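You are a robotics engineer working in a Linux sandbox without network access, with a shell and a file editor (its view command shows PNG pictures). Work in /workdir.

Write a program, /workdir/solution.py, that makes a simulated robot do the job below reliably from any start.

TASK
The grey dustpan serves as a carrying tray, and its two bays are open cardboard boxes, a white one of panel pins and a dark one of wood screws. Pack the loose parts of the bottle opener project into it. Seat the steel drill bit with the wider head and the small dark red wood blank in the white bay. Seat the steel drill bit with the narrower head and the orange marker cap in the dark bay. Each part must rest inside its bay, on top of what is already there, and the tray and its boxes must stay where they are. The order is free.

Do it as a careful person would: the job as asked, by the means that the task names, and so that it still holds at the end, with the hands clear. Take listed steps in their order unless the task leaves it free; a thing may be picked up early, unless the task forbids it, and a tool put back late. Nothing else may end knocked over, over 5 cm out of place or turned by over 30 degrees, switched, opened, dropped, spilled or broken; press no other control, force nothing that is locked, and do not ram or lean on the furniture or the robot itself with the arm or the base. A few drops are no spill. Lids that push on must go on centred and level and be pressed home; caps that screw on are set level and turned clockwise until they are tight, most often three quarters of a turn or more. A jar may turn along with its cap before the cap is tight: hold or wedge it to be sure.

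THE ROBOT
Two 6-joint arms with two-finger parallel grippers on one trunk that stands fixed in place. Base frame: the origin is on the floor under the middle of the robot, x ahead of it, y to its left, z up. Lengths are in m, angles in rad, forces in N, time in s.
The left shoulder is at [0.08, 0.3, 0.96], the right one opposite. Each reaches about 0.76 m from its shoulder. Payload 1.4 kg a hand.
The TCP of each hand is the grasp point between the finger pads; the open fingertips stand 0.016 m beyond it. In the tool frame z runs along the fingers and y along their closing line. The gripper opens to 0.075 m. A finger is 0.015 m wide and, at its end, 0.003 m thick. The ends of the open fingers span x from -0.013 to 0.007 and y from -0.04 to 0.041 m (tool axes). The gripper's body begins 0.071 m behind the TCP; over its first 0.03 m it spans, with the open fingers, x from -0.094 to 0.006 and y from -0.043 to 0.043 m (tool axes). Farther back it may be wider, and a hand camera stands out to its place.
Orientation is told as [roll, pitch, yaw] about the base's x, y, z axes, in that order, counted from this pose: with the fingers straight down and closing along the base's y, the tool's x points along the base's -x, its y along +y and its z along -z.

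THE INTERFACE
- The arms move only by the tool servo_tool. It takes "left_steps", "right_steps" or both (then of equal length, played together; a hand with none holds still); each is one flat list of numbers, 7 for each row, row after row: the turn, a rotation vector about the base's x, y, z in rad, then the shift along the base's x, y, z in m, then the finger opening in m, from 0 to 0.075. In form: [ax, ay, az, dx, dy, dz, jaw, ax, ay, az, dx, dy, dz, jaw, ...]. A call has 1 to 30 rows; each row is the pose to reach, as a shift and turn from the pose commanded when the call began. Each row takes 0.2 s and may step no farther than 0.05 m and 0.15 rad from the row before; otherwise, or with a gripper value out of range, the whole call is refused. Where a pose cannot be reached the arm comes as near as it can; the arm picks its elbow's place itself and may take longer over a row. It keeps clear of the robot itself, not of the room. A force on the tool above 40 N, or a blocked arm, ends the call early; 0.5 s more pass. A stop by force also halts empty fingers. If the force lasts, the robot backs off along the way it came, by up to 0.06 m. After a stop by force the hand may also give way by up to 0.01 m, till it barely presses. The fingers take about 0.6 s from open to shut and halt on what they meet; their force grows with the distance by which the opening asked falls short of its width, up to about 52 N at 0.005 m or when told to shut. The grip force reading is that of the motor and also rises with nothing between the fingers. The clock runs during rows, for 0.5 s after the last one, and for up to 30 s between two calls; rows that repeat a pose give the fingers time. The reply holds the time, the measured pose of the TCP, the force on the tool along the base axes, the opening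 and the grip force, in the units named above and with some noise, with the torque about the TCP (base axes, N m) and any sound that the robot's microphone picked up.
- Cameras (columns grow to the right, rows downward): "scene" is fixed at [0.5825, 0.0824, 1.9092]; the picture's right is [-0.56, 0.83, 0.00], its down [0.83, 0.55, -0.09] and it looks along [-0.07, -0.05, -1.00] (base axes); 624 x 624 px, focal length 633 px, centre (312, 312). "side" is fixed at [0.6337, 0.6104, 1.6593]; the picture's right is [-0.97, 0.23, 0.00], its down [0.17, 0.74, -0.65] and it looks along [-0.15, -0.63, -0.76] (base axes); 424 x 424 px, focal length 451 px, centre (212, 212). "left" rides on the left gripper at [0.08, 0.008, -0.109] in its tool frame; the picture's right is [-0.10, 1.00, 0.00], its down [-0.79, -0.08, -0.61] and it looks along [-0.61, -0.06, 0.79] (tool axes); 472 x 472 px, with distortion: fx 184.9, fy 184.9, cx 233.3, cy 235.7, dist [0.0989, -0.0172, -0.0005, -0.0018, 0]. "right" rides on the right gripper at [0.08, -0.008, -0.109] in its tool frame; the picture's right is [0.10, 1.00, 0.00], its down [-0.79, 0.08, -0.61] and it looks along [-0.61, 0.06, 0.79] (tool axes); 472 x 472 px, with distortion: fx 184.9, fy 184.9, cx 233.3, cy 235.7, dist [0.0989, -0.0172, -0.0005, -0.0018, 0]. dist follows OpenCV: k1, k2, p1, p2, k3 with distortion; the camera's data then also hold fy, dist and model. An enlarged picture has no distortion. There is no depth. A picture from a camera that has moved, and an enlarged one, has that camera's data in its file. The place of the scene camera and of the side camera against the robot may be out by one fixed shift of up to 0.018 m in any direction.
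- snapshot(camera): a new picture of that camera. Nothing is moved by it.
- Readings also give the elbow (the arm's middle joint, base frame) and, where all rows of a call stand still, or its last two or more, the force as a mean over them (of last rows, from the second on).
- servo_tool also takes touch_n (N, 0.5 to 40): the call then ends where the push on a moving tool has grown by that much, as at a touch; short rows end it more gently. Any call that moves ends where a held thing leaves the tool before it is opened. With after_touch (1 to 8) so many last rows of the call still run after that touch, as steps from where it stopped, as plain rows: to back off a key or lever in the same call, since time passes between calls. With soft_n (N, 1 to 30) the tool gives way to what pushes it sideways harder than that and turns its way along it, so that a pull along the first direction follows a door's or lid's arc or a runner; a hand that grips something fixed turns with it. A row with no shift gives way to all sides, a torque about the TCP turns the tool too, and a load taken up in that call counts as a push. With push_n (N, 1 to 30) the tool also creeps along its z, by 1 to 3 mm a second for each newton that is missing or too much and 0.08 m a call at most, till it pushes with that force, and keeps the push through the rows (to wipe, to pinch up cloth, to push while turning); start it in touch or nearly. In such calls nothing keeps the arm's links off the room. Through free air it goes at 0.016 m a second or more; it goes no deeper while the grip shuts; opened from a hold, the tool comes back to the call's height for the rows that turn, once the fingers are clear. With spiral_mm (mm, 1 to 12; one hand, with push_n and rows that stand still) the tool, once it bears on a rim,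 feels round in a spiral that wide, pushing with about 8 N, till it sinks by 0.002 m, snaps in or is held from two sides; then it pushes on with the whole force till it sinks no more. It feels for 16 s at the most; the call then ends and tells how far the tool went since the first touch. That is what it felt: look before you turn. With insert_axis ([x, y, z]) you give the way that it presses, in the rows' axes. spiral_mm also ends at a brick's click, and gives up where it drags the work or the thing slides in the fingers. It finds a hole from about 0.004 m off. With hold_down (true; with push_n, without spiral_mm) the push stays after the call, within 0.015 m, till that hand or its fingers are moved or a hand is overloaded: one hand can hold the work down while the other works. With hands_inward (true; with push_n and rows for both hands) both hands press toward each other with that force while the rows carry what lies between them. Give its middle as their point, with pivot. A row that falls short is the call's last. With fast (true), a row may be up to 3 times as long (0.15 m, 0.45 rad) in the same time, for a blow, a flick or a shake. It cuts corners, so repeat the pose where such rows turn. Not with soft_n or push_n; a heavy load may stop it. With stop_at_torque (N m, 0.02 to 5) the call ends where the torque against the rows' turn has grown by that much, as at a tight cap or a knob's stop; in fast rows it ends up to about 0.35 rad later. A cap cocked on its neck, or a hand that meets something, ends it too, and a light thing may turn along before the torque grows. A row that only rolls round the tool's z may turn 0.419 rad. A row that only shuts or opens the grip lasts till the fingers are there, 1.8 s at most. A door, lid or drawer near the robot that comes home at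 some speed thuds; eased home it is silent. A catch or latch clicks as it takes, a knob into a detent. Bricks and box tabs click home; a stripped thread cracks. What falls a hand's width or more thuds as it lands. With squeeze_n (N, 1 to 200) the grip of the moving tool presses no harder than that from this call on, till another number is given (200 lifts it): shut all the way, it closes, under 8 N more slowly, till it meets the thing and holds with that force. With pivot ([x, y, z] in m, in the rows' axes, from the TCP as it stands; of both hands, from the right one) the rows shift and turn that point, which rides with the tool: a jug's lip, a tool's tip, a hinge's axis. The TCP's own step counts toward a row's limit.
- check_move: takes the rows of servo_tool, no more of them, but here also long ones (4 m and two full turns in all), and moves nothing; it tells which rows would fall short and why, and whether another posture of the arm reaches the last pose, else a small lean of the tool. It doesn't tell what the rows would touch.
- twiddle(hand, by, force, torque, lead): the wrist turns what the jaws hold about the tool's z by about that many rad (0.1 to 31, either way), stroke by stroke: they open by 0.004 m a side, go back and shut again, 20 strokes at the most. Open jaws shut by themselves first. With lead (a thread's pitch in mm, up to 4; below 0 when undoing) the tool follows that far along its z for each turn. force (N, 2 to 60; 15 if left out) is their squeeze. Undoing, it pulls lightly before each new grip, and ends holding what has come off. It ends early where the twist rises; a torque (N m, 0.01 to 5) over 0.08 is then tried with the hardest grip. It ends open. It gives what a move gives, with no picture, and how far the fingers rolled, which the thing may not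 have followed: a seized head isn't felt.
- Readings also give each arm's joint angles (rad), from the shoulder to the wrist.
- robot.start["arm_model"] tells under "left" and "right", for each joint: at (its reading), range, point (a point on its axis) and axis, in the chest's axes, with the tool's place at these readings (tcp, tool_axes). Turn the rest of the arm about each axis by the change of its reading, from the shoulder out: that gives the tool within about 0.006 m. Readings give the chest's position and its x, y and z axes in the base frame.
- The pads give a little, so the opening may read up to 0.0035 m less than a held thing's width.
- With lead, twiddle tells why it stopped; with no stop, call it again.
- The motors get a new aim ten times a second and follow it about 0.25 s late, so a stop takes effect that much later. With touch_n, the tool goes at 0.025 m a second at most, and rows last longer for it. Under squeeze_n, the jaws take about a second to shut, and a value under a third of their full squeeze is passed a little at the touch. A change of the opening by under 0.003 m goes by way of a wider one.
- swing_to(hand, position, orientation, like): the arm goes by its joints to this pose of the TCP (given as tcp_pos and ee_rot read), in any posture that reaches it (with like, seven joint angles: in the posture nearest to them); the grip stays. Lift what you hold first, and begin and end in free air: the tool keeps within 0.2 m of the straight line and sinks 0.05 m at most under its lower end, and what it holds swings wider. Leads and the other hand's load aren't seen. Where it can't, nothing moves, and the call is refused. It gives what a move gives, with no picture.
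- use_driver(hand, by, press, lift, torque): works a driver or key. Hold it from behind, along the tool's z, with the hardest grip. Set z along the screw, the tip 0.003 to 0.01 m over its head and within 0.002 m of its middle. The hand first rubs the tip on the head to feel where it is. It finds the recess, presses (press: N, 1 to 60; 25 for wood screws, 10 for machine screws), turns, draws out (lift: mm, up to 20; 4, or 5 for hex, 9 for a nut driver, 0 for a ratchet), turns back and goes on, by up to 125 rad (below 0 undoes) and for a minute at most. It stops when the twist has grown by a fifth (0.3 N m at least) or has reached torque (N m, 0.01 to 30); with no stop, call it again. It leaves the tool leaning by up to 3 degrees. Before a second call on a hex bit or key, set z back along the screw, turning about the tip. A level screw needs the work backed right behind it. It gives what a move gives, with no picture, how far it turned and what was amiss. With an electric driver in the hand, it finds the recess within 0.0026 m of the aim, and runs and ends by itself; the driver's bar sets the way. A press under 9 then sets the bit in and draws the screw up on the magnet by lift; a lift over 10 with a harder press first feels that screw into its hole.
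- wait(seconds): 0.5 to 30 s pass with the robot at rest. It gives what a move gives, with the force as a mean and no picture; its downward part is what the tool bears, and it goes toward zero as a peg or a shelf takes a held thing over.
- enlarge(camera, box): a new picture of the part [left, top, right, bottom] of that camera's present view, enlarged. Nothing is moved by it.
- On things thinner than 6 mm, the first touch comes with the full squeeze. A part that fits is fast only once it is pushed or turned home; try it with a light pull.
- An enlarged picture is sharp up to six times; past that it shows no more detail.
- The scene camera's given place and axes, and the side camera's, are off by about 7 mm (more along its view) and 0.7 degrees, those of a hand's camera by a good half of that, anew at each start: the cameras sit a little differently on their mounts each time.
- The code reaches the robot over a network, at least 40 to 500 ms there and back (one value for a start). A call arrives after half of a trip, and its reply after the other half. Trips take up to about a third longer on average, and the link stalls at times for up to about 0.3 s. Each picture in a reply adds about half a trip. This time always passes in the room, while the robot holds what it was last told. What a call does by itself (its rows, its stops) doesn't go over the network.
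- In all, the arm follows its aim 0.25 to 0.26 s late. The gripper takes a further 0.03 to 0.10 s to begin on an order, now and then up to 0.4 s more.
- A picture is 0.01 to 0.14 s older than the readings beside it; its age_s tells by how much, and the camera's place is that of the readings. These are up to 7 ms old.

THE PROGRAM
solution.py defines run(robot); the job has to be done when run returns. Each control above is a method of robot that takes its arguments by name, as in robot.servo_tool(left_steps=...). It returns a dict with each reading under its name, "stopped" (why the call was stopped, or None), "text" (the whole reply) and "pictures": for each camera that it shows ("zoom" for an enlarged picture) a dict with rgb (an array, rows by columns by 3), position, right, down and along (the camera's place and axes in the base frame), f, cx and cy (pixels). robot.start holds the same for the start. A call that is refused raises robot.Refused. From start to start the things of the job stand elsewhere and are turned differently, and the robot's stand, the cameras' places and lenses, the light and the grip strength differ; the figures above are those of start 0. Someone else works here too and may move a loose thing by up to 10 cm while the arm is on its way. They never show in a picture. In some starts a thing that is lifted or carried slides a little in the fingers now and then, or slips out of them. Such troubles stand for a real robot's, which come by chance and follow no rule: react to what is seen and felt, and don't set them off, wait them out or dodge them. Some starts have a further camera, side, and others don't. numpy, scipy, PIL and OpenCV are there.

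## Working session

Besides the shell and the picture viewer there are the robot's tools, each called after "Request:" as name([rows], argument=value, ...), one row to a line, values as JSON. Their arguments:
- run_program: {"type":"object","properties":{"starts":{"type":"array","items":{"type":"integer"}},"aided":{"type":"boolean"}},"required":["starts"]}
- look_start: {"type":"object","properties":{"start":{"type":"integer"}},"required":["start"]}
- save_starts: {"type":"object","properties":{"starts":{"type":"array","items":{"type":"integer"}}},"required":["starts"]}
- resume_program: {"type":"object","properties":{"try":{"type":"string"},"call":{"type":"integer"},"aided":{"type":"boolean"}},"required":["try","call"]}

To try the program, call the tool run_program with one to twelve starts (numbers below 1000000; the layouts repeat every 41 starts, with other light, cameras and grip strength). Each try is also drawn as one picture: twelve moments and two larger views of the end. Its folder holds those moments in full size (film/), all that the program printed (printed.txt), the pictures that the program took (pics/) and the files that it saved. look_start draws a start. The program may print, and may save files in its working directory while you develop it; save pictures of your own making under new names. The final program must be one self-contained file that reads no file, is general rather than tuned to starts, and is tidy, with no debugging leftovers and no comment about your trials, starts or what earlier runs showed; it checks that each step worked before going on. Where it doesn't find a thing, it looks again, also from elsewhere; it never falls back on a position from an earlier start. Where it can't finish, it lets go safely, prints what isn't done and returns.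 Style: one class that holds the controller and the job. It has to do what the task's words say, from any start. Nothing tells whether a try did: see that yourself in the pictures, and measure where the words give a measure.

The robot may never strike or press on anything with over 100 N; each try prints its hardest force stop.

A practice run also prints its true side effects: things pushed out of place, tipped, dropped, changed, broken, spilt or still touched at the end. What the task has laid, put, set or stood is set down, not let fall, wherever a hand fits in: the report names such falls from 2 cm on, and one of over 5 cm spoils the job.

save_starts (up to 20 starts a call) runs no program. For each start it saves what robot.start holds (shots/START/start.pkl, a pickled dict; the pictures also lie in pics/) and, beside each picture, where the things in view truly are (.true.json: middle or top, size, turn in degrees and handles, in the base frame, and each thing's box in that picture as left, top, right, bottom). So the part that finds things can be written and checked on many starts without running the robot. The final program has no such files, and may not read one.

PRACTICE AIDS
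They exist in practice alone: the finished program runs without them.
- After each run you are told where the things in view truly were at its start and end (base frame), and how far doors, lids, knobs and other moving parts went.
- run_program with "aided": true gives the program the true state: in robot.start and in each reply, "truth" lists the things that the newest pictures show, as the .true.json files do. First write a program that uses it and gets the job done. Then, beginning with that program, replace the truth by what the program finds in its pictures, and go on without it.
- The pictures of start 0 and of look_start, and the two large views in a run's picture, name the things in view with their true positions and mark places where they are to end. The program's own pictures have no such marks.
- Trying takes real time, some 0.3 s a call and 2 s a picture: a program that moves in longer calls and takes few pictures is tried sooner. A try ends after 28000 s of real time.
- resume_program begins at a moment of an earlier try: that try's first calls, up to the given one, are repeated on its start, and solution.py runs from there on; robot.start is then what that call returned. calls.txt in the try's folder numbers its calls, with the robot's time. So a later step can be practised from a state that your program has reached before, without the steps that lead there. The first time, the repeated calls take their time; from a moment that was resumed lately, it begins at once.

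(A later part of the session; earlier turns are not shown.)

```bash
cd /workdir && cat dev/src/e_plan.py
```

```text
    # ------------------------------------------------------------------ planning

    def obstacles(self, without=None):
        """All that stands on the bench, as blocks; the bench's own may be all but touched."""
        bench = Record(pos=BENCH * Z, rot=np.eye(3))
        if not self.bays:
            return [block(bench, [-2, -2, -0.5], [2, 2, 0.065])]
        return [block(bench, [-2, -2, -0.5], [2, 2, -0.002]), *self.clutter, *self.tray_blocks(),
                *self.loose_blocks(without)]

    def tray_blocks(self):
        (a, b), high = TRAY_HALF + 0.002, RIM - BENCH
        blocks = [block(self.tray, [-a, -b, -0.1], [a, b, 0.002]),
                  block(self.tray, [-a - 0.001, -b, 0], [-a + 0.018, b, high + 0.002]),
                  block(self.tray, [-a - 0.130, -0.016, 0], [-a + 0.010, 0.016, high + 0.009])]
        for side in (-1, 1):
            slope = Record(pos=self.tray.pos + self.tray.rot @ [-0.06, side * b, high],
                           rot=self.tray.rot @ about(Y, np.arctan2(high - 0.005, a + 0.06)))
            blocks += [block(self.tray, [-a, side * b, 0], [-0.06, side * (b - 0.007), high]),
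                       block(slope, [0, 0, 0], [0.175, -side * 0.007, -0.06])]
        for bay in self.bays.values():
            (a, b), (c, d) = bay.half - CARD, BOX_HALF
            blocks.append(block(bay, [-c, -d, -0.1], [c, d, FILL - RIM]))
            for side in (-1, 1):
                blocks += [block(bay, [side * a, -d, -high], [side * c, d, 0]),
                           block(bay, [-c, side * b, -high], [c, side * d, 0])]
        return blocks

    def relief(self):
        """The height of the tray and its boxes over the bench, as an image of the map."""
        heights = np.zeros(np.round(MAP_SIZE / RELIEF_CELL).astype(int), np.float32)
        for solid in self.tray_blocks():
            xs, ys = (np.arange(-half, half, RELIEF_CELL / 2) for half in solid.half[:2])
            top = placed(grid(xs, ys, solid.half[2]).reshape(-1, 3), solid.pos, solid.rot)
            columns, rows = np.round(map_pixels(top, RELIEF_CELL)).astype(int).T
            np.maximum.at(heights, (rows, columns), top[:, 2] - BENCH)
        return cv2.dilate(heights, disc(3))

    def loose_blocks(self, without):
        return [block(part, [start, -half, -half], [end, half, half])
                for part in self.parts
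                if part.pos is not None and not (without and without.name == part.name)
                for start, end, half in part.pieces[:2]]

    def obstacles_near(self, pos, without):
        return [solid for solid in self.obstacles(without)
                if clearance(pos * [1, 1, 0] + BENCH * Z, [solid], 0.2) < 0.2]

    def pose_cost(self, hand, pos, rot, opening, blocks):
        """What speaks against each of many tool poses: strained joints and lack of room."""
        used = strain(self.rough_joints(hand, pos, rot))
        cost = over(used, -1.0) ** 2 + 60 * over(used, 0.0) ** 2
        points = gripper_points(opening)
        possible = used < 1.5
        room = clearance(placed(points, pos[possible], rot[possible]), blocks, 0.015)
        lack = (0.003 + 0.035 * length(points - FINGERTIP * Z) - room).max(axis=1)
        cost[possible] += (over(lack, 0.0) / 0.0015) ** 2 + (over(lack, 0.0025) / 0.0005) ** 2
        return np.where(possible, np.minimum(cost, 3000), cost + 3000)

    def grasps(self, hand, part):
        """The best few ways to take the part, across its axis or by its ends."""
        head = [block(part, [start + 0.0025, -half, -half], [end, half, half])
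                for start, end, half in part.pieces[1:2]]
        blocks = self.obstacles_near(part.pos, part) + head
        tail, _, half = part.pieces[0]
        floor = placed(surface(part), part.pos, part.rot)[:, 2].min()
        up = Z if part.on_bench else part.rot[:, 2] / part.rot[2, 2]
        hold = np.add(part.hold, [0.0, 0.0] if part.on_bench else [0.006, -0.012])
        found = []
        for quarter in range(4):
            by_ends = quarter % 2
            flat = by_ends or part.square
            width = -2 * tail if by_ends else 2 * half
            opening = width + 0.016
            if opening > JAW_OPEN:
                continue
            first, last = np.array([-0.004, 0.004]) * part.square if by_ends else hold
            place, lean, slant = (values.ravel() for values in np.meshgrid(
                np.linspace(first, last, int((last - first) / 0.003) + 1),
                [0.0] if flat else np.radians(np.arange(-30, 31, 5)),
                np.radians(np.arange(-56, 57, 4))))
            rot = part.rot @ about(Z, quarter * np.pi / 2) @ about(X, lean) @ about(Y, slant) @ DOWN
            middle = part.pos + np.outer(place, part.rot[:, by_ends])
            tips = gripper_points(opening)
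            tips = tips[tips[:, 2] == FINGERTIP]
            lowest = placed(tips, middle, rot)[..., 2].min(axis=1)
            depth = np.maximum((floor + 0.001 - lowest) / -rot[:, 2, 2], 0.003)
            bite = (FINGERTIP - depth) * np.cos(slant) + 0.004 * np.abs(np.sin(slant)) + flat * half
            pos = middle - depth[:, None] * rot[..., 2]
            cost = (np.maximum(*(self.pose_cost(hand, pos, rot, jaw, blocks)
                                 for jaw in (opening, width)))
                    + (over(0.006, bite) / 0.001) ** 2 + (lean / 0.4) ** 2 + (slant / 0.7) ** 2
                    + ((place - part.balance) / 0.014) ** 2 + 2 * by_ends)
            for group in np.unique(np.round(slant / 0.45)):
                best = np.argmin(cost + 1e6 * (np.round(slant / 0.45) != group))
                found.append(Record(hand=hand, pos=pos[best], rot=rot[best], cost=cost[best],
                                    width=width, opening=opening, up=up))
        return sorted(found, key=lambda grasp: grasp.cost)[:5]

    def plan_release(self, hand, part, grip, width, near=None):
        """The tool's pose that holds the part low in its bay, and the slanting way in.

        The boxes are narrowest at the mouth, so a long part dips in with one end first.
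        """
        bay = self.bays[part.bay]
        blocks, others = self.obstacles_near(bay.pos, part), self.loose_blocks(part)
        skin = surface(part)
        rest = placed(part.balance * X[None], *resting_pose(part, 0, 0, 0, FILL))[0, 2]
        mouth = bay.half - CARD

        def poses(trial):
            yaw, pitch, spin = trial[..., 3:6].T
            pos = bay.pos + trial[..., :3] @ bay.rot.T
            rot = bay.rot @ about(Z, yaw) @ about(Y, pitch) @ about(X, spin)
            return (pos, rot), holding(grip, pos, rot)

        def cost(trial):
            (pos, rot), tool = poses(trial)
            pitch, spin, slope = trial[:, 4:].T
            points = placed(skin, pos, rot)
            flat, height = np.split((points - bay.pos) @ bay.rot, [2], axis=-1)
            depth = over(0.0, height)
            passing = (mouth - np.abs(flat + depth * slope[:, None, None] * X[:2])).min(axis=1)
            inside = mouth + (BOTTOM_HALF - mouth) * depth / (RIM - FILL) - np.abs(flat)
            sunk = np.maximum(over(FILL + 0.002, points[..., 2]), -clearance(points, others, 0.001))
            proud = end_heights(part, pos, rot).max(axis=0)
            drop = pos[:, 2] + part.balance * rot[:, 2, 0] - rest
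            landing = clearance(points * [1, 1, 0] + (FILL + 0.03) * Z, others, 0.007).min(axis=1)
            return (self.pose_cost(hand, *tool, width + LET_GO, blocks)
                    + ((over(0.009, passing) / 0.002) ** 2).sum(axis=1)
                    + (over(0.005, passing.min(axis=1)) / 0.0008) ** 2
                    + (over(0.004, inside.min(axis=(1, 2))) / 0.002) ** 2
                    + (sunk.max(axis=1) / 0.001) ** 2 + (over(proud, -0.006) / 0.006) ** 2
                    + (drop / 0.014) ** 2 + (over(drop, 0.036) / 0.003) ** 2
                    + (over(0.007, landing) / 0.004) ** 2
                    + (len(part.pieces) > 1) * (over(pitch, -0.2) / 0.15) ** 2
                    + (pitch / 0.5) ** 2 + (slope / 0.4) ** 2 + part.square * np.sin(2 * spin) ** 2)

        spread = np.array([0.006, 0.006, 0.006, 0.15, 0.2, 0.2, 0.15])
        if near is None:
            rng = np.random.default_rng(0)
            seeds = rng.uniform(-1, 1, (3000, 7)) * [0.004, 0.008, 0.01, 0.4, 0.7, 1.3, 0.3]
            seeds[:, 2] -= 0.01
            seeds[::2, 3] += np.pi
            easy = strain(self.rough_joints(hand, *poses(seeds)[1]))
            seeds = seeds[np.argsort(over(easy, 0.0), kind="stable")[:400]]
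            place, least = search(cost, seeds[np.argsort(cost(seeds))[:20]], spread, 160, 12)
        else:
            place, least = search(cost, near.place, spread / 2, 200, 16)
        pos, rot = poses(place)[1]
        return Record(pos=pos, rot=rot, place=place, cost=least, up=Z + place[6] * bay.rot[:, 0])

    def plan_pull(self, part):
        """How one fingertip, laid over the far edge of a part, can draw it within easy reach."""
        hand = min(self.hands, key=lambda each: length(each.base - part.pos))
        away = (part.pos - hand.base) * [1, 1, 0]
        _, end, half = part.pieces[0]
        across = 1 / (np.abs(unit(away) @ part.rot)[:2] / [end, half]).max()
        edge = part.pos + (across + 0.003) * unit(away) + half * Z
        blocks = self.obstacles_near(part.pos - 0.1 * unit(away), part)
        veers = np.radians(np.arange(-30, 31, 10))
        shifts = about(Z, veers) @ unit(away) * -np.clip(length(away) - 0.62, 0.04, 0.11)
        ends = placed(surface(part), part.pos + shifts, part.rot)
        shift = shifts[np.argmax(clearance(ends, blocks[1:], 0.045).min(axis=1) - 0.03 * veers ** 2)]
        tilt, swing, roll = (np.radians(values.ravel()) for values in np.meshgrid(
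            np.arange(40, 79, 3), np.arange(-24, 25, 12), [-110, -100, -90, -75, 75, 90, 100, 110]))
        rot = (about(Z, np.arctan2(away[1], away[0])) @ about(Y, -tilt) @ about(X, swing)
               @ about(Z, roll) @ DOWN)
        found = []
        for opening in np.linspace(0.004, JAW_OPEN, 4):
            tip = vectors(0.001, -np.sign(rot[:, 2, 1]) * (opening / 2 + 0.003), FINGERTIP)
            pos = edge - turned(rot, tip)
            cost = ((tilt / 0.3) ** 2 + (rot[:, 2, 0] / 0.25) ** 2 + (swing / 0.5) ** 2
                    + sum(self.pose_cost(hand, pos + step, rot, opening, blocks)
                          for step in (0, shift / 2, shift)))
            best = cost.argmin()
            found.append(Record(hand=hand, pos=pos[best], rot=rot[best], cost=cost[best],
                                opening=opening, up=Z, shift=shift))
        return min(found, key=lambda pull: pull.cost)

    def plan_relay(self, part, hand):
        """The best way to lay a round part down beside the tray and pack it from there, or None."""
        spot = self.tray.pos + [-0.075, 0.24 * hand.side, 0]
        blocks, grasps = self.obstacles_near(spot, part), self.grasps(hand, part)
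        x, y, spin = (values.ravel() for values in np.meshgrid(
            spot[0] + np.linspace(-0.022, 0.022, 3), spot[1] + np.linspace(-0.04, 0.04, 5),
            np.radians(np.arange(-75, 76, 15))))
        found = []
        for heading in heading_of(part.rot) + np.linspace(-2.0, 2.0, 17):
            pos, rot = resting_pose(part, x, y, heading)
            room = clearance(placed(surface(part), pos, rot), blocks[1:]).min(axis=1)
            tools = [holding(grip_of(part, grasp), pos, rot @ about(X, spin)) for grasp in grasps]
            costs = (over(0.025, room) / 0.005) ** 2 + [
                grasp.cost + self.pose_cost(hand, *tool, grasp.opening, blocks)
                for grasp, tool in zip(grasps, tools)]
            way, place = np.unravel_index(costs.argmin(), costs.shape)
            if costs.min() < min(grasps[0].cost + 25, RISKY):
                laid = Record(**vars(part) | dict(pos=pos[place], rot=rot, on_bench=True))
                setting = Record(pos=tools[way][0][place], rot=tools[way][1][place], up=Z)
                found.append(Record(grasp=grasps[way], setting=setting,
                                    cost=self.plan(laid).cost + costs.min() / 10))
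        return min(found, key=lambda relay: relay.cost, default=None)

    def plan(self, part):
        """The best grasp of the part, with the release that goes with it."""
        best = None
        for rank, hand in enumerate(sorted(self.hands, key=lambda h: length(h.base - part.pos))):
            for grasp in self.grasps(hand, part):
                if best and grasp.cost + 8 * rank > best.cost:
                    break
                grasp.release = self.plan_release(hand, part, grip_of(part, grasp), grasp.width)
                grasp.cost += grasp.release.cost
                if best is None or grasp.cost < best.cost:
                    best = grasp
        return best
```

```bash
cd /workdir && cat dev/src/c_sight.py dev/src/d_scene.py
```

```text
    # ------------------------------------------------------------------ where the hands are

    def error_terms(self, hand, joints, at_eye):
        """How the map's and the arms' unknown errors, at their usual size, move the tool."""
        pos, rot = pose_for(hand, joints)
        lever = pos - MAP_MIDDLE
        by_map = np.eye(6, 7)
        by_map[:3, 3:] = np.c_[np.cross(np.eye(3), lever).T, lever + at_eye * rot @ hand.eye]
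        own = np.c_[jacobian(hand, joints) * JOINT_DOUBT, np.kron(np.diag([0.0015, 0.007]), rot)]
        terms = np.hstack([by_map * MAP_DOUBT] + [own * (hand is other) for other in self.hands])
        return Record(hand=hand, joints=joints, pos=pos, rot=rot, terms=terms)

    def estimate(self, hand, joints, at_eye=False):
        """The tool's pose on the map at these readings, its covariance and the errors behind it."""
        cases = [self.error_terms(hand, joints, at_eye), *self.sightings]
        terms = np.vstack([case.terms for case in cases])
        places = np.array([[*case.joints, 9 * case.hand.side] for case in cases])
        alike = np.exp(-(length(places[:, None] - places) / 0.4) ** 2)
        joint = terms @ terms.T + np.kron(alike, scatter(0.0009, 0.003))
        for index, seen in enumerate(self.sightings, 1):
            joint[6 * index:6 * index + 6, 6 * index:6 * index + 6] += seen.noise
        trust = np.linalg.inv(joint[6:, 6:])
        weights = trust @ np.ravel([seen.error for seen in self.sightings])
        error = joint[:6, 6:] @ weights
        return Record(pos=cases[0].pos + error[:3], rot=rotation(error[3:]) @ cases[0].rot,
                      doubt=joint[:6, :6] - joint[:6, 6:] @ trust @ joint[6:, :6],
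                      causes=terms[6:].T @ weights)

    def add_sighting(self, hand, fit, area):
        """Learns from a pose found by the grain; a small area of grain counts for little."""
        case = self.error_terms(hand, hand.joints, at_eye=True)
        case.error = np.r_[fit.pos - case.pos, turn_between(case.rot, fit.rot)]
        case.noise = fit.doubt * (0.03 / area) ** 3 + scatter(0.0003, 0.001)
        self.sightings.append(case)
        by_map, by_hands = np.split(self.estimate(hand, hand.joints).causes, [len(MAP_DOUBT)])
        self.map_error = by_map * MAP_DOUBT
        for each, own in zip(self.hands, np.split(by_hands, len(self.hands))):
            each.bias = own[:6] * JOINT_DOUBT

    def map_shift(self, pos):
        """How far the map is out at these places, by its shift, turn and scale."""
        shift, turn, scale = np.split(self.map_error, [3, 6])
        return shift + np.cross(turn, pos - MAP_MIDDLE) + scale * (pos - MAP_MIDDLE)

    def rough_joints(self, hand, pos, rot):
        """About the readings at which the tool has each of many poses on the map."""
        return joints_for(hand, pos - self.map_shift(pos), rot) - hand.bias

    def joints_to(self, hand, target):
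        """The readings at which the tool has the target's pose on the map."""
        tool = self.estimate(hand, self.rough_joints(hand, target.pos, target.rot))
        return self.rough_joints(hand, 2 * target.pos - tool.pos,
                                 target.rot @ tool.rot.T @ target.rot)

    def joints_over(self, hand, target, height):
        """The readings at which the tool is this high up on its way in to the target."""
        foot = Record(pos=target.pos + height * (target.up - Z), rot=target.rot)
        return raised(hand, self.joints_to(hand, foot), height)

    def on_map(self, hand, view, at_eye=False):
        """Gives a picture that the hand's camera has just taken its pose on the map."""
        tool = self.estimate(hand, hand.joints, at_eye)
        view.pos, view.rot = tool.pos + tool.rot @ hand.eye, tool.rot @ hand.eye_rot
        return view

    @staticmethod
    def in_tool(hand, view):
        """Gives a hand's picture its pose in the tool's frame, and marks what the gripper hides."""
        view.pos, view.rot = hand.eye, hand.eye_rot
        points = gripper_points(hand.width)
        fingers, body = points[:, 2] > -0.058, np.abs(points[:, 2] + 0.075) < 0.02
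        hidden = np.zeros(view.rgb.shape[:2], np.uint8)
        for chosen in (fingers & (points[:, 1] > 0), fingers & (points[:, 1] < 0), body):
            for half in (points[:, 2] > -0.014, points[:, 2] < -0.010):
                if (chosen & half).any():
                    paint(hidden, project(view, points[chosen & half]))
        view.hidden = cv2.dilate(hidden, disc(0.008 * view.focal[0]))
        return view

    def finger_view(self, hand):
        """An enlarged picture around the TCP, with its pose in the tool's frame."""
        whole = view_of(self.robot.start["pictures"][hand.name])
        return self.in_tool(hand, self.enlarge(hand.name, whole.centre, 0.55 * whole.focal[0]))

    def find_eye(self, hand):
        """Finds where the camera truly sits, from the fingers' outline at two openings."""
        z = np.r_[np.arange(FINGERTIP - 0.002, -0.022, -0.0015), [FINGERTIP] * 12]
        _, front, thick = finger_section(z)
        tip = z == FINGERTIP
        thick[tip] *= np.linspace(0.2, 0.7, tip.sum())
        sides = np.array([[-1], [1]])
        normals = vectors(0, sides * ~tip, 2 * tip).reshape(-1, 3)
        looks = []
        for opening in (0.01, JAW_OPEN):
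            self.set_jaw(hand, opening)
            view = self.finger_view(hand)
            edges = vectors(front, sides * (hand.width / 2 + thick), z).reshape(-1, 3)
            looks.append((view, blur(view.rgb[..., 0], 0.7), edges))

        def cost(trial, gap):
            total = 0
            for view, red, edges in looks:
                inner, outer = (sample(red, project(view, edges + way * normals - trial[:, None]))
                                for way in (-gap, gap))
                total = total + np.tanh((inner - outer) / 80).mean(axis=1) / len(looks)
            return total

        shift, _ = search(partial(cost, gap=0.002), np.zeros(3), 0.006, 600)
        shift, fit = search(partial(cost, gap=0.0004), shift, 0.002, rounds=15)
        if fit < -0.25:
            hand.eye = hand.eye + shift
        return fit < -0.25

    def look(self, hand):
        """A new picture from the hand's camera, placed on the map by the grain that it shows."""
        view = self.in_tool(hand, self.snapshot(hand.name))
        view.matched = self.sight(hand, self.on_map(hand, view, at_eye=True))
        return self.on_map(hand, view)

    def sight(self, hand, view):
        """Matches the grain in a hand's picture to the map; True if that gave the hand's pose."""
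        prior = self.estimate(hand, hand.joints, at_eye=True)
        prior.doubt = prior.doubt + scatter(0.0015, 0.007)
        seen = self.grain_seen(view)
        if seen is None:
            return False
        rays = (seen.points - view.pos) @ prior.rot
        order = length(seen.points - seen.middle)
        fits = []
        for fit in self.grain_guesses(hand, prior, seen):
            for radius in (0.06, 0.09, 0.14, 1.0):
                near = np.flatnonzero(order < radius)[:3000]
                fit = self.match_grain(hand, prior, fit, rays[near], seen.values[near], 6)
            fits.append(fit)
        fit = max(fits, key=lambda fit: fit.score)
        fit = self.match_grain(hand, prior, fit, rays, seen.values, 15)
        if fit.score > 0.55:
            self.add_sighting(hand, fit, seen.area)
        return fit.score > 0.55

    def grain_seen(self, view):
        """The grain that a hand's picture shows sharply and the map holds too, or None."""
        cell = 0.0007
        offsets = np.arange(-0.25, 0.25, cell)
        ground = grid(view.pos[0] + offsets, view.pos[1] + offsets, BENCH)
        pixels = project(view, ground)
        wood = cv2.medianBlur((colours(view.rgb)["wood"] > 0.5).astype(np.uint8), 5)
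        across, along = np.gradient(pixels, cell, axis=(0, 1))
        area = np.abs(across[..., 0] * along[..., 1] - across[..., 1] * along[..., 0])
        mask = ((sample(cv2.erode(wood, disc(2), borderValue=0), pixels) > 0.99)
                & (area > 350 * length(along)) & ((ground - view.pos) @ view.rot[:, 2] > 0.02))
        shared = mask & (sample(self.grain_count, map_pixels(ground, GRAIN_CELL)) > 0)
        if shared.sum() * cell ** 2 < 0.003:
            return None
        image = grain(sample(view.rgb, pixels), mask, cell)
        worth = blur((shared * np.minimum(area / (length(along) + 1), 1000))[::10, ::10], 5)
        chosen = np.random.default_rng(0).permutation(np.flatnonzero(mask))[:12000]
        return Record(area=shared.sum() * cell ** 2, image=image, corner=ground[0, 0], cell=cell, eye=view.pos,
                      middle=ground[::10, ::10].reshape(-1, 3)[worth.argmax()],
                      points=ground.reshape(-1, 3)[chosen], values=image.ravel()[chosen])

    def grain_guesses(self, hand, prior, seen):
        """Likely poses of the tool, each slid to where a patch of its grain fits the map best."""
        cell, half = 2 * GRAIN_CELL, 55
        spread = np.sqrt(np.diag(prior.doubt))
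        slide = int(min(3 * spread[:2].max() + 0.3 * spread[3:].max(), 0.05) / cell) + 2
        coarse = np.ascontiguousarray(self.grain_map[::2, ::2, 0])
        patch = grid(*[np.arange(-half, half + 1) * cell] * 2, 0)
        count = int(np.clip(spread[3:].max() * 4000, 30, 200))
        errors = np.random.default_rng(0).multivariate_normal(np.zeros(6), prior.doubt, count)
        guesses = []
        for error in errors:
            turn = rotation(error[3:])
            pos, rot = prior.pos + error[2] * Z, turn @ prior.rot
            eye = pos + rot @ hand.eye
            middle = eye + to_level(eye, turn @ (seen.middle - seen.eye))
            source = seen.eye + to_level(seen.eye, (middle + patch - eye) @ turn)
            pattern = sample(seen.image, (source - seen.corner)[..., 1::-1] / seen.cell)
            around = cv2.getRectSubPix(coarse, (2 * (half + slide) + 1,) * 2,
                                       tuple(map_pixels(middle, cell)))
            score = cv2.matchTemplate(around, pattern, cv2.TM_CCORR)
            score /= np.sqrt((pattern ** 2).sum() * np.count_nonzero(pattern) + 1e-9)
            shift = (np.array(np.unravel_index(score.argmax(), score.shape)) - slide) * cell
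            guesses.append(Record(pos=pos + [*shift, 0], rot=rot, score=score.max()))
        return [prior] + sorted(guesses, key=lambda guess: -guess.score)[:3 + count // 20]

    def match_grain(self, hand, prior, start, rays, values, rounds):
        """Refines the tool's pose until the grain along the rays agrees with the map."""
        pos, rot = start.pos, start.rot
        belief = np.linalg.inv(4 * prior.doubt)
        for _ in range(rounds):
            eye = pos + rot @ hand.eye
            reach = to_level(eye, rays @ rot.T)
            found = sample(self.grain_map, map_pixels(eye + reach, GRAIN_CELL))
            known = found[:, 3] > 0.99
            if known.sum() < 150:
                return Record(pos=pos, rot=rot, score=0.0)
            reach, found, own = reach[known], found[known], values[known]
            slope = np.c_[found[:, 1:3], -(found[:, 1:3] * reach[:, :2]).sum(axis=1) / reach[:, 2]]
            effect = np.c_[slope, np.cross(eye + reach - pos, slope)]
            score = unit(own) @ unit(found[:, 0])
            residue = unit(own) * length(found[:, 0]) / max(score, 0.6) - found[:, 0]
            doubt = np.linalg.inv(effect.T @ effect / 30 + belief)
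            step = doubt @ (effect.T @ residue / 30
                            + belief @ np.r_[prior.pos - pos, turn_between(rot, prior.rot)])
            pos, rot = pos + step[:3], rotation(step[3:]) @ rot
        return Record(pos=pos, rot=rot, score=score, doubt=doubt)

    # ------------------------------------------------------------------ the scene

    def snapshot(self, camera):
        return view_of(self.robot.snapshot(camera=camera)["pictures"][camera])

    def enlarge(self, camera, middle, half):
        size = self.robot.start["pictures"][camera]["rgb"].shape[0]
        half = int(min(half, size // 2))
        u, v = (int(value) for value in np.clip(middle, half, size - half))
        reply = self.robot.enlarge(camera=camera, box=[u - half, v - half, u + half, v + half])
        return view_of(reply["pictures"]["zoom"])

    def close_up(self, point, reach, camera="scene"):
        """An enlarged picture from a fixed camera that reaches this far around the point."""
        whole = view_of(self.robot.start["pictures"][camera])
        half = reach * whole.focal[0] / ((point - whole.pos) @ whole.rot[:, 2])
        return self.enlarge(camera, project(whole, point), half)

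    def learn_grain(self, view):
        """Adds the bare wood in a scene picture to the map."""
        ground = map_grid(GRAIN_CELL * 20, BENCH)
        rows, columns = np.nonzero(sample(np.ones(view.rgb.shape[:2]), project(view, ground)))
        if len(rows) == 0:
            return
        window = np.s_[rows.min() * 20:rows.max() * 20 + 20,
                       columns.min() * 20:columns.max() * 20 + 20]
        xs, ys = (o + GRAIN_CELL * np.arange(w.start, w.stop) for o, w in zip(MAP_ORIGIN, window))
        pixels = project(view, grid(xs, ys, BENCH))
        wood = (sample(colours(view.rgb)["wood"], pixels) > 0.5).astype(np.uint8)
        wood = cv2.erode(cv2.medianBlur(wood, 5), disc(6))
        pattern = grain(sample(view.rgb, pixels), wood, GRAIN_CELL)
        layers = np.dstack([pattern, *np.gradient(pattern, GRAIN_CELL), wood])
        wood = cv2.erode(wood, disc(1)) > 0
        self.grain_count[window] += wood
        share = (wood / np.maximum(self.grain_count[window], 1))[..., None]
        self.grain_map[window] += share * (layers - self.grain_map[window])

    @staticmethod
    def find_tray(view):
        """The dustpan's pose, with x toward its dark lip, or None."""
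        grey = 1 - colours(view.rgb)["wood"]
        mask = sample(grey, project(view, map_grid(0.002, BENCH + 0.02))) > 0.5
        boxes = [cv2.minAreaRect(blob) for blob in blobs(cv2.medianBlur(np.uint8(mask), 7), 15)]
        misfit = [np.abs(np.sort(box[1]) * 0.001 - TRAY_HALF).max() for box in boxes]
        if not boxes or min(misfit) > 0.03:
            return None
        middle, _, angle = boxes[np.argmin(misfit)]
        pos = np.r_[MAP_ORIGIN + 0.002 * np.array(middle[::-1]), BENCH]
        yaws = np.radians(np.arange(0, 360, 90) - angle)
        strips = grid(TRAY_HALF[0] - np.array([0.07, 0.025]), np.linspace(-0.08, 0.08, 30), 0)
        floor, lip = (sample(brightness(view.rgb), project(view, placed(strip, pos, about(Z, yaws))))
                      for strip in strips)
        yaw = yaws[np.percentile(floor - lip, 25, axis=1).argmax()]
        rays = tray_corners(pos, about(Z, yaw)) - view.pos
        corners = (view.pos + to_level(view.pos, rays) - pos) @ about(Z, yaw)
        hull = corners[cv2.convexHull(np.float32(corners[:, :2]), returnPoints=False).ravel()]
< truncated lines 265-271 >
... 0.008)).mean(axis=1) / 2

        (x, y, yaw), fit = search(cost, [*pos[:2], yaw], [0.012, 0.012, 0.08])
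        return Record(pos=np.array([x, y, BENCH]), rot=about(Z, yaw)) if fit < -0.44 else None

    def find_bays(self, view):
        """Finds both boxes' mouths; the white box has the paler walls and the wider mouth."""
        guesses = placed(vectors(-0.025, [-0.057, 0.057], RIM - BENCH), self.tray.pos, self.tray.rot)
        bays = sorted((self.find_mouth(view, guess) for guess in guesses),
                      key=lambda bay: bay.shade + 80 * bay.half[1])
        return dict(zip(("dark", "white"), bays))

    def find_mouth(self, view, guess):
        """Finds a box's mouth near a place, by the pale cut edge of the card."""
        level = brightness(blur(view.rgb, 0.6))
        offsets = np.arange(-280, 281) * 0.00025
        fits = []
        for yaw in np.radians(np.arange(-6, 6.1, 0.75)):
            rot = self.tray.rot @ about(Z, yaw + np.pi / 2)
            flat = sample(level, project(view, placed(grid(offsets, offsets, 0), guess, rot)))
            ends = self.edge_pair(flat[:, np.abs(offsets) < 0.017], offsets, 0.087, 0.104)
            sides = self.edge_pair(flat[np.abs(offsets) < 0.032].T, offsets, 0.053, 0.068)
            middle, half, strength = np.array([ends, sides]).T
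            fits.append(Record(pos=guess + rot @ [*middle, 0], rot=rot, half=half, strength=strength))
        bay = max(fits, key=lambda fit: fit.strength.sum())
        require(bay.strength.min() > 0.15, "the boxes aren't to be seen")
        a, b = bay.half + 0.0008
        walls = polyline([[a, b, 0], [-a, b, 0], [-a, -b, 0], [a, -b, 0], [a, b, 0]], 0.002)
        bay.shade = sample(level, project(view, placed(walls, bay.pos, bay.rot))).mean()
        bay.pattern = pattern_around(view, bay.pos, bay.rot, bay.half + 0.003)
        return bay

    @staticmethod
    def follow_box(bay, view):
        """A bay as it stands in a later close-up, found by the pattern that it showed at first."""
        best = None
        for rot in bay.rot @ about(Z, np.radians(np.arange(-8, 8.1, 0.5))):
            around = pattern_around(view, bay.pos, rot, bay.half + 0.035)
            score = cv2.matchTemplate(around, bay.pattern, cv2.TM_CCORR_NORMED)
            shift = np.unravel_index(score.argmax(), score.shape) - (np.array(score.shape) - 1) / 2
            if best is None or score.max() > best["score"]:
                best = dict(pos=bay.pos + rot @ [*shift * GRAIN_CELL, 0], rot=rot, score=score.max())
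        return Record(**vars(bay) | best) if best["score"] > 0.25 else bay

    @staticmethod
    def edge_pair(strip, offsets, least, most):
        """Middle, half distance and strength of two bright lines with shade between them."""
        lines = []
        for inward in (5, -5):
            rise = strip - np.roll(strip, -inward, axis=0)
            ridge = rise + 0.7 * np.minimum(rise, strip - np.roll(strip, inward, axis=0))
            lines.append(ndimage.gaussian_filter1d(np.clip(ridge, 0, 1.5).mean(axis=1), 1.0))
        gap = offsets[None, :] - offsets[:, None]
        score = np.sqrt(np.outer(*lines)) * (gap > least) * (gap < most)
        low, high = offsets[list(np.unravel_index(score.argmax(), score.shape))]
        return (low + high) / 2, (high - low) / 2, score.max()

    @staticmethod
    def spot_part(part, view, likeness, level):
        """The likeliest places (x, y, yaw) of a part in a picture, the best first."""
        cell = 0.002
        flat = sample(likeness, project(view, map_grid(cell, level)))
        around = grid(*[np.arange(-28, 29) * cell] * 2, 0)
        yaws = np.radians(np.arange(0, 360, 8))
        scores = []
        for yaw in yaws:
            local = around @ about(Z, yaw)
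            inside = np.any([(local[..., 0] > start) & (local[..., 0] < end)
                             & (np.abs(local[..., 1]) < half)
                             for start, end, half in part.pieces], axis=0).astype(np.float32)
            ring = cv2.dilate(inside, disc(4)) - cv2.dilate(inside, disc(1))
            scores.append(cv2.filter2D(flat, -1, inside / inside.sum() - ring / ring.sum()))
        score, turn = np.max(scores, axis=0), np.argmax(scores, axis=0)
        peaks = np.argwhere((score == cv2.dilate(score, disc(20))) & (score > 0.25))
        peaks = sorted(map(tuple, peaks), key=lambda peak: -score[peak])[:4]
        return [(*(MAP_ORIGIN + cell * np.array(peak)), yaws[turn[peak]]) for peak in peaks]

    def find_on_bench(self, part, view, enlarging=False):
        """The pose in which a picture shows the part lying on the bench, or None."""
        shares, steel = colours(view.rgb), part.colour == "steel"
        likeness = shares[part.colour] * (1 - self.without_tray(view).hidden)
        if steel:
            likeness *= ramp(blur(shares["bright"], view.focal[0] / 900), 0.0, 0.55)
        for guess in self.spot_part(part, view, likeness, BENCH + 0.01):
            close = self.close_up(np.r_[guess[:2], BENCH], 0.09) if enlarging else view
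            found = self.fit_lying(part, self.outline_fit(part, self.without_tray(close)), guess)
            if found.score > 0.42 and (not steel or self.is_this_bit(part, close, found)):
                return found
        return None

    def find_on_tray(self, part, view):
        """The pose in which a close-up shows the part lying or leaning on the tray, or None.

        Steel doesn't stand out there by its colour, only by the pattern that it has covered.
        """
        shown, relief = colours(view.rgb)[part.colour], self.relief()
        if part.colour == "steel":
            changed = changes(view.rgb, self.updated(part.tray_before, view))
            shown = changed * ramp(blur(shown, 3), 0, 0.3)
        skins = [surface(part, [piece]) for piece in part.pieces[:2]]

        def cost(trial):
            pos, rot = leaning_pose(part, *trial.T, relief)
            shares = []
            for skin in skins:
                tops = placed(skin * X, pos, rot) + np.abs(skin[:, 2]).max() * Z
                points = placed(skin[::3] * [1, 0.8, 0.8], pos, rot)
                shares.append(self.agreement(sample(shown, project(view, points)), points,
                                             tops[:, ::3], view.pos))
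            shares[0] *= length(np.cross(rot[..., 0], unit(pos - view.pos)))
            highest = end_heights(part, pos, rot).max(axis=0)
            unsteady = (highest > SEATED) & (highest < -0.002)
            return 0.1 * unsteady - np.mean(shares, axis=0)

        pixels = np.argwhere(cv2.erode(shown, disc(3)) > 0.5)[:, ::-1]
        if len(pixels) == 0:
            return None
        rng = np.random.default_rng(0)
        seeds = view.pos + to_level(view.pos, rays_at(view, rng.choice(pixels, 4000)), RIM - 0.02)
        seeds += rng.normal(size=seeds.shape) * [0.012, 0.012, 10]
        place, least = search(cost, seeds[np.argsort(cost(seeds))[:30]], [0.005, 0.005, 0.2])
        pos, rot = leaning_pose(part, *place, relief)
        return Record(pos=pos, rot=rot) if least < -0.58 else None

    def updated(self, before, view):
        """An earlier close-up of the tray, with its boxes shifted to where a new one shows them."""
        pixels = vectors(*np.indices(before.hidden.shape)[::-1])
        points = before.pos + to_level(before.pos, rays_at(before, pixels), RIM)
        covered = np.any([is_over(points, old, BOX_HALF + 0.004) for old in before.bays.values()], 0)
        rgb = np.where(covered[..., None], view.rgb, before.rgb)
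        for bay, old in ((self.bays[name], before.bays[name]) for name in self.bays):
            box = is_over(points, bay, BOX_HALF + 0.004)
            earlier = placed((points[box] - bay.pos) @ bay.rot, old.pos, old.rot)
            rgb[box] = sample(before.rgb, project(before, earlier))
        return rgb

    def agreement(self, shown, points, tops, eye):
        """How well, -1 to 1, points on a part show just where nothing on the tray hides them."""
        at_rim = eye + to_level(eye, points - eye, RIM)
        bare = ramp(tops[..., 2] - FILL, 0.01, 0.02)
        rating = 2 * shown - 1
        for bay in self.bays.values():
            within = is_over(at_rim, bay, bay.half) * (bare * (2 * shown - 1) - (1 - bare) * shown)
            rating = np.where(is_over(points, bay, BOX_HALF) & (points[..., 2] < RIM), within, rating)
        return rating.mean(axis=-1)

    def without_tray(self, view):
        """Marks what the tray hides in a picture."""
        corners = tray_corners(self.tray.pos, self.tray.rot)
        if np.all((corners - view.pos) @ view.rot[:, 2] > 0.1):
            paint(view.hidden, project(view, corners))
        return view

    @staticmethod
    def is_this_bit(part, view, pose):
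        """Whether the grey patch at this pose is as pale, as long and as wide as the bit."""
        ray = unit(pose.pos - view.pos)
        side = unit(np.cross(pose.rot[:, 0], ray))
        axes = np.array([np.cross(ray, side), side, ray])
        around = grid(np.arange(-80, 81), np.arange(-30, 31), 0) / 1000
        pixels, shares = project(view, pose.pos + around @ axes), colours(view.rgb)
        grey = sample(shares["steel"] * (1 - view.hidden), pixels) > 0.5
        patches, _ = ndimage.label(ndimage.maximum_filter(ndimage.minimum_filter(grey, 3), 5))
        size = np.ptp(around[patches == patches[70:90, 30].max(), :2], axis=0) - 0.001
        skin = (placed(surface(part), pose.pos, pose.rot) - view.pos) @ axes.T
        long, wide = size / length(pose.pos - view.pos) / np.ptp(skin[:, :2] / skin[:, 2:], axis=0)
        shine = sample(shares["bright"], pixels[50:105, 27:34]).mean()
        return shine > 0.42 and 0.8 < long < 1.2 and 0.65 < wide < 1.2

    @staticmethod
    def outline_fit(part, view):
        """A function that rates, 0 to 1, how well the picture shows the part at many poses."""
        layers = np.dstack([view.hidden, colours(view.rgb)[part.colour],
                            np.log(blur(view.rgb[..., :2], 0.7) + 8)]).astype(np.float32)
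        by_edge = 0.5 if part.colour == "steel" else 0.35

        def fit(pos, rot, gap):
            points, normals, counts = outline(part, pos, rot, view.pos)
            inner, outer = (sample(layers, project(view, points + way * normals))
                            for way in (-gap, gap))
            step, seen = inner - outer, (1 - inner[..., 0]) * (1 - outer[..., 0])
            edge = length(step[..., 2:])
            rating = (1 - by_edge) * step[..., 1] + by_edge * edge / (edge + 0.25)
            return np.average(seen * rating + (1 - seen) * 0.25, axis=1, weights=counts)

        return fit

    @staticmethod
    def fit_lying(part, fit, guess, lying=resting_pose):
        """The pose near the guess (x, y, yaw) in which the part lies, and how well it fits."""
        def cost(trial, gap):
            pose = lying(part, *trial.T)
            return -(fit(*pose, gap) + fit(*pose, gap / 2)) / 2

        results = []
        for flip in (0, np.pi)[:len(part.pieces)]:
            rough, _ = search(partial(cost, gap=0.004), np.add(guess, [0, 0, flip]),
                              [0.006, 0.006, 0.12], 200, 5)
            results.append(search(partial(cost, gap=0.0015), rough, [0.0015, 0.0015, 0.03], 120, 6))
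        place, _ = min(results, key=lambda result: result[1])
        pos, rot = lying(part, *place)
        return Record(pos=pos, rot=rot, score=fit(pos[None], rot[None], 0.002)[0])

    @staticmethod
    def mark_edges(part, view):
        """The edges that a part shows in a picture of the fingers, as places on the part."""
        inside = np.zeros(view.hidden.shape, np.uint8)
        for piece in part.pieces:
            paint(inside, project(view, placed(surface(part, [piece]), *part.grip)))
        wood = cv2.erode(colours(view.rgb)["wood"], disc(2))
        field = edge_field(view.rgb)
        strong = cv2.dilate(inside, disc(0.02 * view.focal[0])) * (length(field) > 0.45 + wood / 3)
        rows, columns = np.random.default_rng(0).permutation(np.argwhere(strong))[:800].T
        rays = rays_at(view, np.c_[columns, rows])
        body = np.vstack([surface(part) * [1, share, share] for share in np.linspace(0.1, 1, 8)])
        body = placed(body, *part.grip) - view.pos
        depths = rays @ body.T
        aside = np.sqrt(over(length(body) ** 2, depths ** 2))
        nearest = body[(over(aside, 0.002) + 0.15 * depths).argmin(axis=1)]
        points = view.pos + rays * length(nearest)[:, None]
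        free = (view.hidden[rows, columns] == 0) | (points[:, 0] > 0.010)
        edges = field[rows[free], columns[free]]
        lengthwise = edges[:, :1] > 0.3
        weights = np.abs(lengthwise - lengthwise.sum() / max(len(edges), 1)) + 0.05
        return Record(points=(points[free] - part.grip[0]) @ part.grip[1],
                      edges=edges * weights / (edges ** 2 * weights).sum())

    @staticmethod
    def fit_held(part, view):
        """The pose between the fingers in which a part's marked edges fit best, and how well."""
        field = edge_field(view.rgb)
        pos, rot = part.grip
        turn_shows = part.square or abs(rot[1, 0]) < 0.5

        def poses(trial):
            shift, turn = vectors(trial[..., 0], 0, trial[..., 1]), trial[..., 2] * turn_shows
            return about(Y, turn) @ (pos - PINCH) + PINCH + shift, about(Y, turn) @ rot

        def cost(trial, image):
            found = sample(image, project(view, placed(part.marks.points, *poses(trial))))
            return np.abs(trial) @ [8, 8, 0.15] - (found * part.marks.edges).sum(axis=(1, 2))

        rough, fine = (partial(cost, image=image) for image in (blur(field, 2.5), field))
        seeds = [search(rough, [0, 0, turn], [0.005, 0.005, 0.2], 300, 5)[0]
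                 for turn in (-0.4, 0, 0.4)]
        slide, least = min((search(fine, seed, [0.002, 0.002, 0.04], 100, 8)
                            for seed in [*seeds, np.zeros(3)]), key=lambda result: result[1])
        return Record(grip=poses(slide), score=-least)

    def find_clutter(self, view):
        """Blocks for whatever else stands on the bench, each about as high as it is wide."""
        cell = 0.002
        ground = map_grid(cell, BENCH + 0.015)
        wood = sample(colours(view.rgb)["wood"], project(view, ground)) > 0.5
        bench = np.zeros(wood.shape, np.uint8)
        paint(bench, max(blobs(wood, 2), key=cv2.contourArea))
        self.clutter = []
        unknown = clearance(ground, self.obstacles()[1:]) > 0.016
        for blob in blobs((cv2.erode(bench, disc(4)) > 0) & unknown & ~wood, 2):
            middle, size, angle = cv2.minAreaRect(blob)
            frame = Record(pos=np.r_[MAP_ORIGIN + cell * np.array(middle[::-1]), BENCH],
                           rot=about(Z, -np.radians(angle)))
            b, a = np.array(size) * cell / 2 + 0.002
            self.clutter.append(block(frame, [-a, -b, 0], [a, b, min(2 * a, 2 * b, 0.042)]))
```

```bash
cd /workdir && cat dev/mk.sh dev/sum.sh dev/trace.py dev/faults.py dev/fa.py dev/ed.py; ls; ls runs 2>/dev/null | tail -3
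```

```text
#!/bin/sh
cd /workdir; cat dev/src/*.py dev/rec.py "$@" > solution.py
#!/bin/sh
cd /workdir; for d in runs/$1*; do printf "== $d"; grep -E '^(#[0-9]* )?[A-Z]|!!' $d/dbg.txt | grep -v 'SAY The .* is seated' | cut -c1-170 | sed 's/  */ /g; s/lead //' | tr '\n' ' ' | sed 's/\(#[0-9]*\) PLAN/\n\1/g; s/#[0-9]* \(SEATED\) [a-z]*/\1/g; s/#[0-9]* LETGO/LETGO/g'; echo; done
NAMES={'wide':'35 mm Forstner bit','wood':'red hardwood blank','narr':'20 mm Forstner bit','mark':'orange marker cap'}
BOX={'white':'box of panel pins','dark':'box of wood screws'}
I=lambda v:'['+' '.join('%d'%round(x) for x in np.ravel(v))+']'
F=lambda v:'['+' '.join('%.1f'%x for x in np.ravel(v))+']'
_print=print
def print(*a,**k):
    if 'file' in k: _print(*a,**k)
    else: dbg('SAY',*a)
class Traced(Packer):
    def tr(s,part):
        t=s.robot.truth.get(NAMES[part.name[:4]]); b=s.robot.truth.get(BOX[part.bay])
        return t and b and I(mm(np.array(t['centre'])-np.array(b['centre'])*[1,1,0]))+'t%d'%t['tilt'] or ''
    def rel(s,part,pos): return I(mm(pos-s.bays[part.bay].pos*[1,1,0]))
    def n(s): return '#%d'%len(s.robot.calls)
    def match_grain(s,*a): s.lastfit=Packer.match_grain(s,*a); return s.lastfit
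    def sight(s,h,v):
        s.lastfit=None; e=s.estimate(h,h.joints,True); r=Packer.sight(s,h,v); f=s.lastfit
        dbg(s.n(),'  sight' if r else 'NO SIGHT',h.name[0],*(['%.2f'%f.score,F(mm(f.pos-e.pos)),F(deg(turn_between(e.rot,f.rot)))] if f else [])); return r
    def find_eye(s,h):
        e=h.eye; r=Packer.find_eye(s,h); dbg(s.n(),'  eye' if r else 'NO EYE',F(mm(h.eye-e))); return r
    def fit_lying(s,part,*a):
        r=Packer.fit_lying(part,*a); dbg(s.n(),'  fit'+'T'*(len(a)>2),part.name[:4],'%.2f'%r.score,s.rel(part,r.pos),*([F(mm(r.pos-part.pos)),F(deg(turn_between(part.rot,r.rot))[2])] if part.pos is not None else [])); return r
    def fit_held(s,part,*a):
        r=Packer.fit_held(part,*a); d=length(placed(surface(part),*r.grip)-placed(surface(part),*part.grip)).max()
        dbg(s.n(),'  held' if d<.002 and r.score>.3 else 'SLID','%.2f'%r.score,mm(d),I(deg(turn_between(part.grip[1],r.grip[1]))[1]),s.tr(part)); return r
    def steer(s,h,*a,**k):
        n=len(s.robot.calls); s.wasb=False; r=Packer.steer(s,h,*a,**k); dbg(s.n(),'  steer' if not s.wasb else 'BLOCKED',len(s.robot.calls)-n,F(mm(r)),'lead',I(mm(s.lead(h))),h.load and s.tr(h.load) or ''); return r
    def is_blocked(s,h):
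        r=Packer.is_blocked(s,h)
        if r and not s.wasb: dbg(s.n(),'LEAD',I(mm(s.lead(h))))
        s.wasb=s.wasb or r; return r
    def set_jaw(s,h,w):
        p=h.pos; r=Packer.set_jaw(s,h,w); dbg(s.n(),'  jaw',mm(w),mm(h.width),'moved',F(mm(h.pos-p))); return r
    def plan(s,part,*a):
        g=Packer.plan(s,part,*a); dbg(s.n(),'PLAN',part.name[:4],s.tr(part),*([g.hand.name[0],'w%d'%mm(g.width),'%.0f %.0f'%(g.cost-g.release.cost,g.release.cost),'tilt',I(deg(np.arccos(min(1,-g.rot[2,2])))),I(mm(g.release.place[:3])),I(deg(g.release.place[3:6]))] if g else [])); return g
    def plan_release(s,h,part,grip,w,near=None):
        r=Packer.plan_release(s,h,part,grip,w,near)
        if near: dbg(s.n(),'  replan' if r.cost<near.cost+3 else 'REPLAN','%.0f'%r.cost,I(mm(r.place[:3])),I(deg(r.place[3:6])))
        return r
    def let_go(s,h):
        part=h.load; a=part and s.tr(part); Packer.let_go(s,h); dbg(s.n(),'LETGO',a,part and s.tr(part))
    def locate(s,part,*a):
        old=part.pos; Packer.locate(s,part,*a)
        if part.seated: dbg(s.n(),'SEATED',part.name[:4],s.rel(part,part.pos),s.tr(part))
        elif part.pos is None: dbg(s.n(),'LOST',part.name[:4],s.tr(part))
        elif not part.on_bench or old is not None and length(old-part.pos)>.006: dbg(s.n(),'FOUND',part.name[:4],part.on_bench,s.rel(part,part.pos),'t%d'%(90+deg(np.arcsin(part.rot[2,0]))),s.tr(part))
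    def plan_relay(s,part,h):
        s.plan=partial(Packer.plan,s); g=Packer.plan_relay(s,part,h); del s.plan; dbg(s.n(),'TURN',g and ('%.0f'%g.cost+I(deg(turn_between(g.grasp.rot,g.setting.rot)))+I(mm(g.setting.pos-g.grasp.pos)))); return g
    def plan_pull(s,part):
        g=Packer.plan_pull(s,part); dbg(s.n(),'PULL','%.0f'%g.cost,mm(g.opening),I(mm(g.shift))); return g
def run(robot):
    R=Rec(robot); t=_time.process_time()
    try: globals().get('Faulty',Traced)(R).run()
    finally: R.save(); dbg('CPU %.0f'%(_time.process_time()-t))

class Faulty(Traced):
    todo=None
    def fault(s,part,*kinds):
        if s.todo is None:
            import os; s.rng=np.random.default_rng(int(abs(s.robot.start['pictures']['scene']['position'][0])*1e6)); s.todo={k:list(v) for k,v in FAULTS.items()}
        q=s.todo.get(part.name[:4])
        if q and q[0] in kinds: dbg(s.n(),'FAULT',q[0]); return q.pop(0)
    def squeeze(s,h,n): s.read(h,s.robot.servo_tool(**{h.name+'_steps':[0]*7*3,'squeeze_n':n}))
    def drop(s,h): s.set_jaw(h,h.width+.012); s.set_jaw(h,0)
    def carry(s,h,target,aside=0.0):
        part=h.load; f=hasattr(target,'place') and s.fault(part,*(('weak1','drop1','early') if aside else ('weak2','drop2','mid')))
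        if f in('weak1','weak2'):
            s.squeeze(h,WEAK)
            try: return Traced.carry(s,h,target,aside)
            finally: dbg(s.n(),'WEAK',mm(h.width),s.tr(part),I(mm(h.pos))); s.squeeze(h,200); dbg('THEN',I(mm(h.pos)))
        if f in('drop1','drop2'): s.drop(h); raise RuntimeError('injected')
        if f in('mid','early'):
            old=s.travel; s.travel=lambda h,g: old(h,h.aim+s.rng.uniform(.4,.95)*(g-h.aim)); Traced.carry(s,h,target,aside); del s.travel
            s.drop(h); raise RuntimeError('injected')
        return Traced.carry(s,h,target,aside)
    def steer(s,h,pos,**k):
        if 'up' in k and 'under' in k:
            part=h.load; f=s.fault(part,'drop3','prop','block','weak3')
            if f=='drop3': s.drop(h); raise RuntimeError('injected')
            if f=='weak3':
                s.squeeze(h,WEAK); r=Traced.steer(s,h,pos,**k); s.squeeze(h,200); return r
            if f:
                ax=carried(part,s.estimate(h,h.joints)).rot[:,0]*[1,1,0]; r=Traced.steer(s,h,pos+unit(ax)*(.02 if len(part.pieces)>1 else .04),**k)
                return r*(f=='block')
        return Traced.steer(s,h,pos,**k)
    def pack(s,part):
        if s.fault(part,'blind'): part.pos=None
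        if s.fault(part,'move'):
            g=s.plan(part); h=g.hand; old=part.pos,part.rot; s.pick(part,g)
            for _ in range(500):
                a=s.rng.uniform(0,7); d=s.rng.uniform(.04,.1)*np.array([np.cos(a),np.sin(a),0]); R=about(Z,s.rng.uniform(-1.2,1.2))
                t=Record(pos=g.pos+d,rot=R@g.rot,up=Z); q=carried(part,t); pts=placed(surface(part),q.pos,q.rot)
                if s.pose_cost(h,t.pos[None],t.rot[None],g.opening,s.obstacles(part))[0]<8 and clearance(pts,s.obstacles(part)[1:]).min()>.008 and pts[:,0].min()>s.tray.pos[0]-.12: break
            else: t=g
            part.grasp=t; s.withdraw(h); part.pos,part.rot=old
        return Traced.pack(s,part)
WEAK=1
FAULTS=dict(wide=['prop'],wood=['mid'],narr=['prop'],mark=['mid'])
import re
def rep(f,a,b):
    p='/workdir/dev/src/'+f; s=open(p).read(); assert s.count(a)==1,(f,s.count(a),a[:60]); open(p,'w').write(s.replace(a,b))
def fn(f,name,new):
    "replace a whole function or method"
    p='/workdir/dev/src/'+f; s=open(p).read()
    m=re.search(r'^( *)(@staticmethod\n *)?def '+name+r'\(.*\n(?:(?:\1 .*|)\n)*',s,re.M); assert m,name
    old=m.group(0); tail=old[len(old.rstrip('\n')):]
    open(p,'w').write(s[:m.start()]+(new.strip('\n')+tail if new.strip() else '')+s[m.end():])
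dev
pics
runs
shots
solution.py
start0
025_start208
025_start209
025_start211
```

```bash
cd /workdir && sed -n 52,66p dev/src/d_scene.py; cat dev/rec.py; dev/mk.sh dev/trace.py && python dev/fake.py 1 2>&1 | tail -5
```

```text
                      for strip in strips)
        yaw = yaws[np.percentile(floor - lip, 25, axis=1).argmax()]
        rays = tray_corners(pos, about(Z, yaw)) - view.pos
        corners = (view.pos + to_level(view.pos, rays) - pos) @ about(Z, yaw)
        hull = corners[cv2.convexHull(np.float32(corners[:, :2]), returnPoints=False).ravel()]
        edges = polyline([*hull, hull[0]], 0.004)
        outward = unit(np.cross(np.roll(edges, -1, axis=0) - edges, Z))

        def cost(trial):
            pose = vectors(trial[:, 0], trial[:, 1], BENCH), about(Z, trial[:, 2])
            return sum(np.sign(gap) * sample(grey, project(view, placed(edges + gap * outward, *pose)))
                       for gap in (-0.008, -0.002, 0.002, 0.008)).mean(axis=1) / 2

        (x, y, yaw), fit = search(cost, [*pos[:2], yaw], [0.012, 0.012, 0.08])
        return Record(pos=np.array([x, y, BENCH]), rot=about(Z, yaw)) if fit < -0.44 else None


import pickle as _pk, time as _time, traceback as _tb
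np.set_printoptions(suppress=True,linewidth=200)
mm=lambda v,n=1: np.round(np.asarray(v)*1e3,n)
deg=lambda v,n=1: np.round(np.degrees(v),n)
_F=open('dbg.txt','w')
def dbg(*a): print(*a,file=_F,flush=True)
class Rec:
    def __init__(s,robot): s._r=robot; s.start=robot.start; s.Refused=robot.Refused; s.calls=[]; s.truth={t['name']:t for t in robot.start.get('truth') or []}; s.last=robot.start
    def __getattr__(s,name):
        def f(**kw):
            r=getattr(s._r,name)(**kw); s.calls.append((name,kw,{k:v for k,v in r.items() if k!='text'}))
            for t in r.get('truth') or []: s.truth[t['name']]=t
            if name=='servo_tool':
                s.last=r
                if r['stopped'] or any('reach' in k or 'sound' in k or 'hear' in k for k in r): dbg('   !!',len(s.calls),r['stopped'],{k:v for k,v in r.items() if 'reach' in k or 'sound' in k or 'hear' in k})
            return r
        return f
    def save(s): _pk.dump(dict(start=s.start,calls=s.calls),open('rec.pkl','wb'))
SAY The wood blank is NOT known to be seated in the white bay.
SAY The narrow drill bit is NOT known to be seated in the dark bay.
SAY The marker cap is NOT known to be seated in the dark bay.
CPU 631
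```

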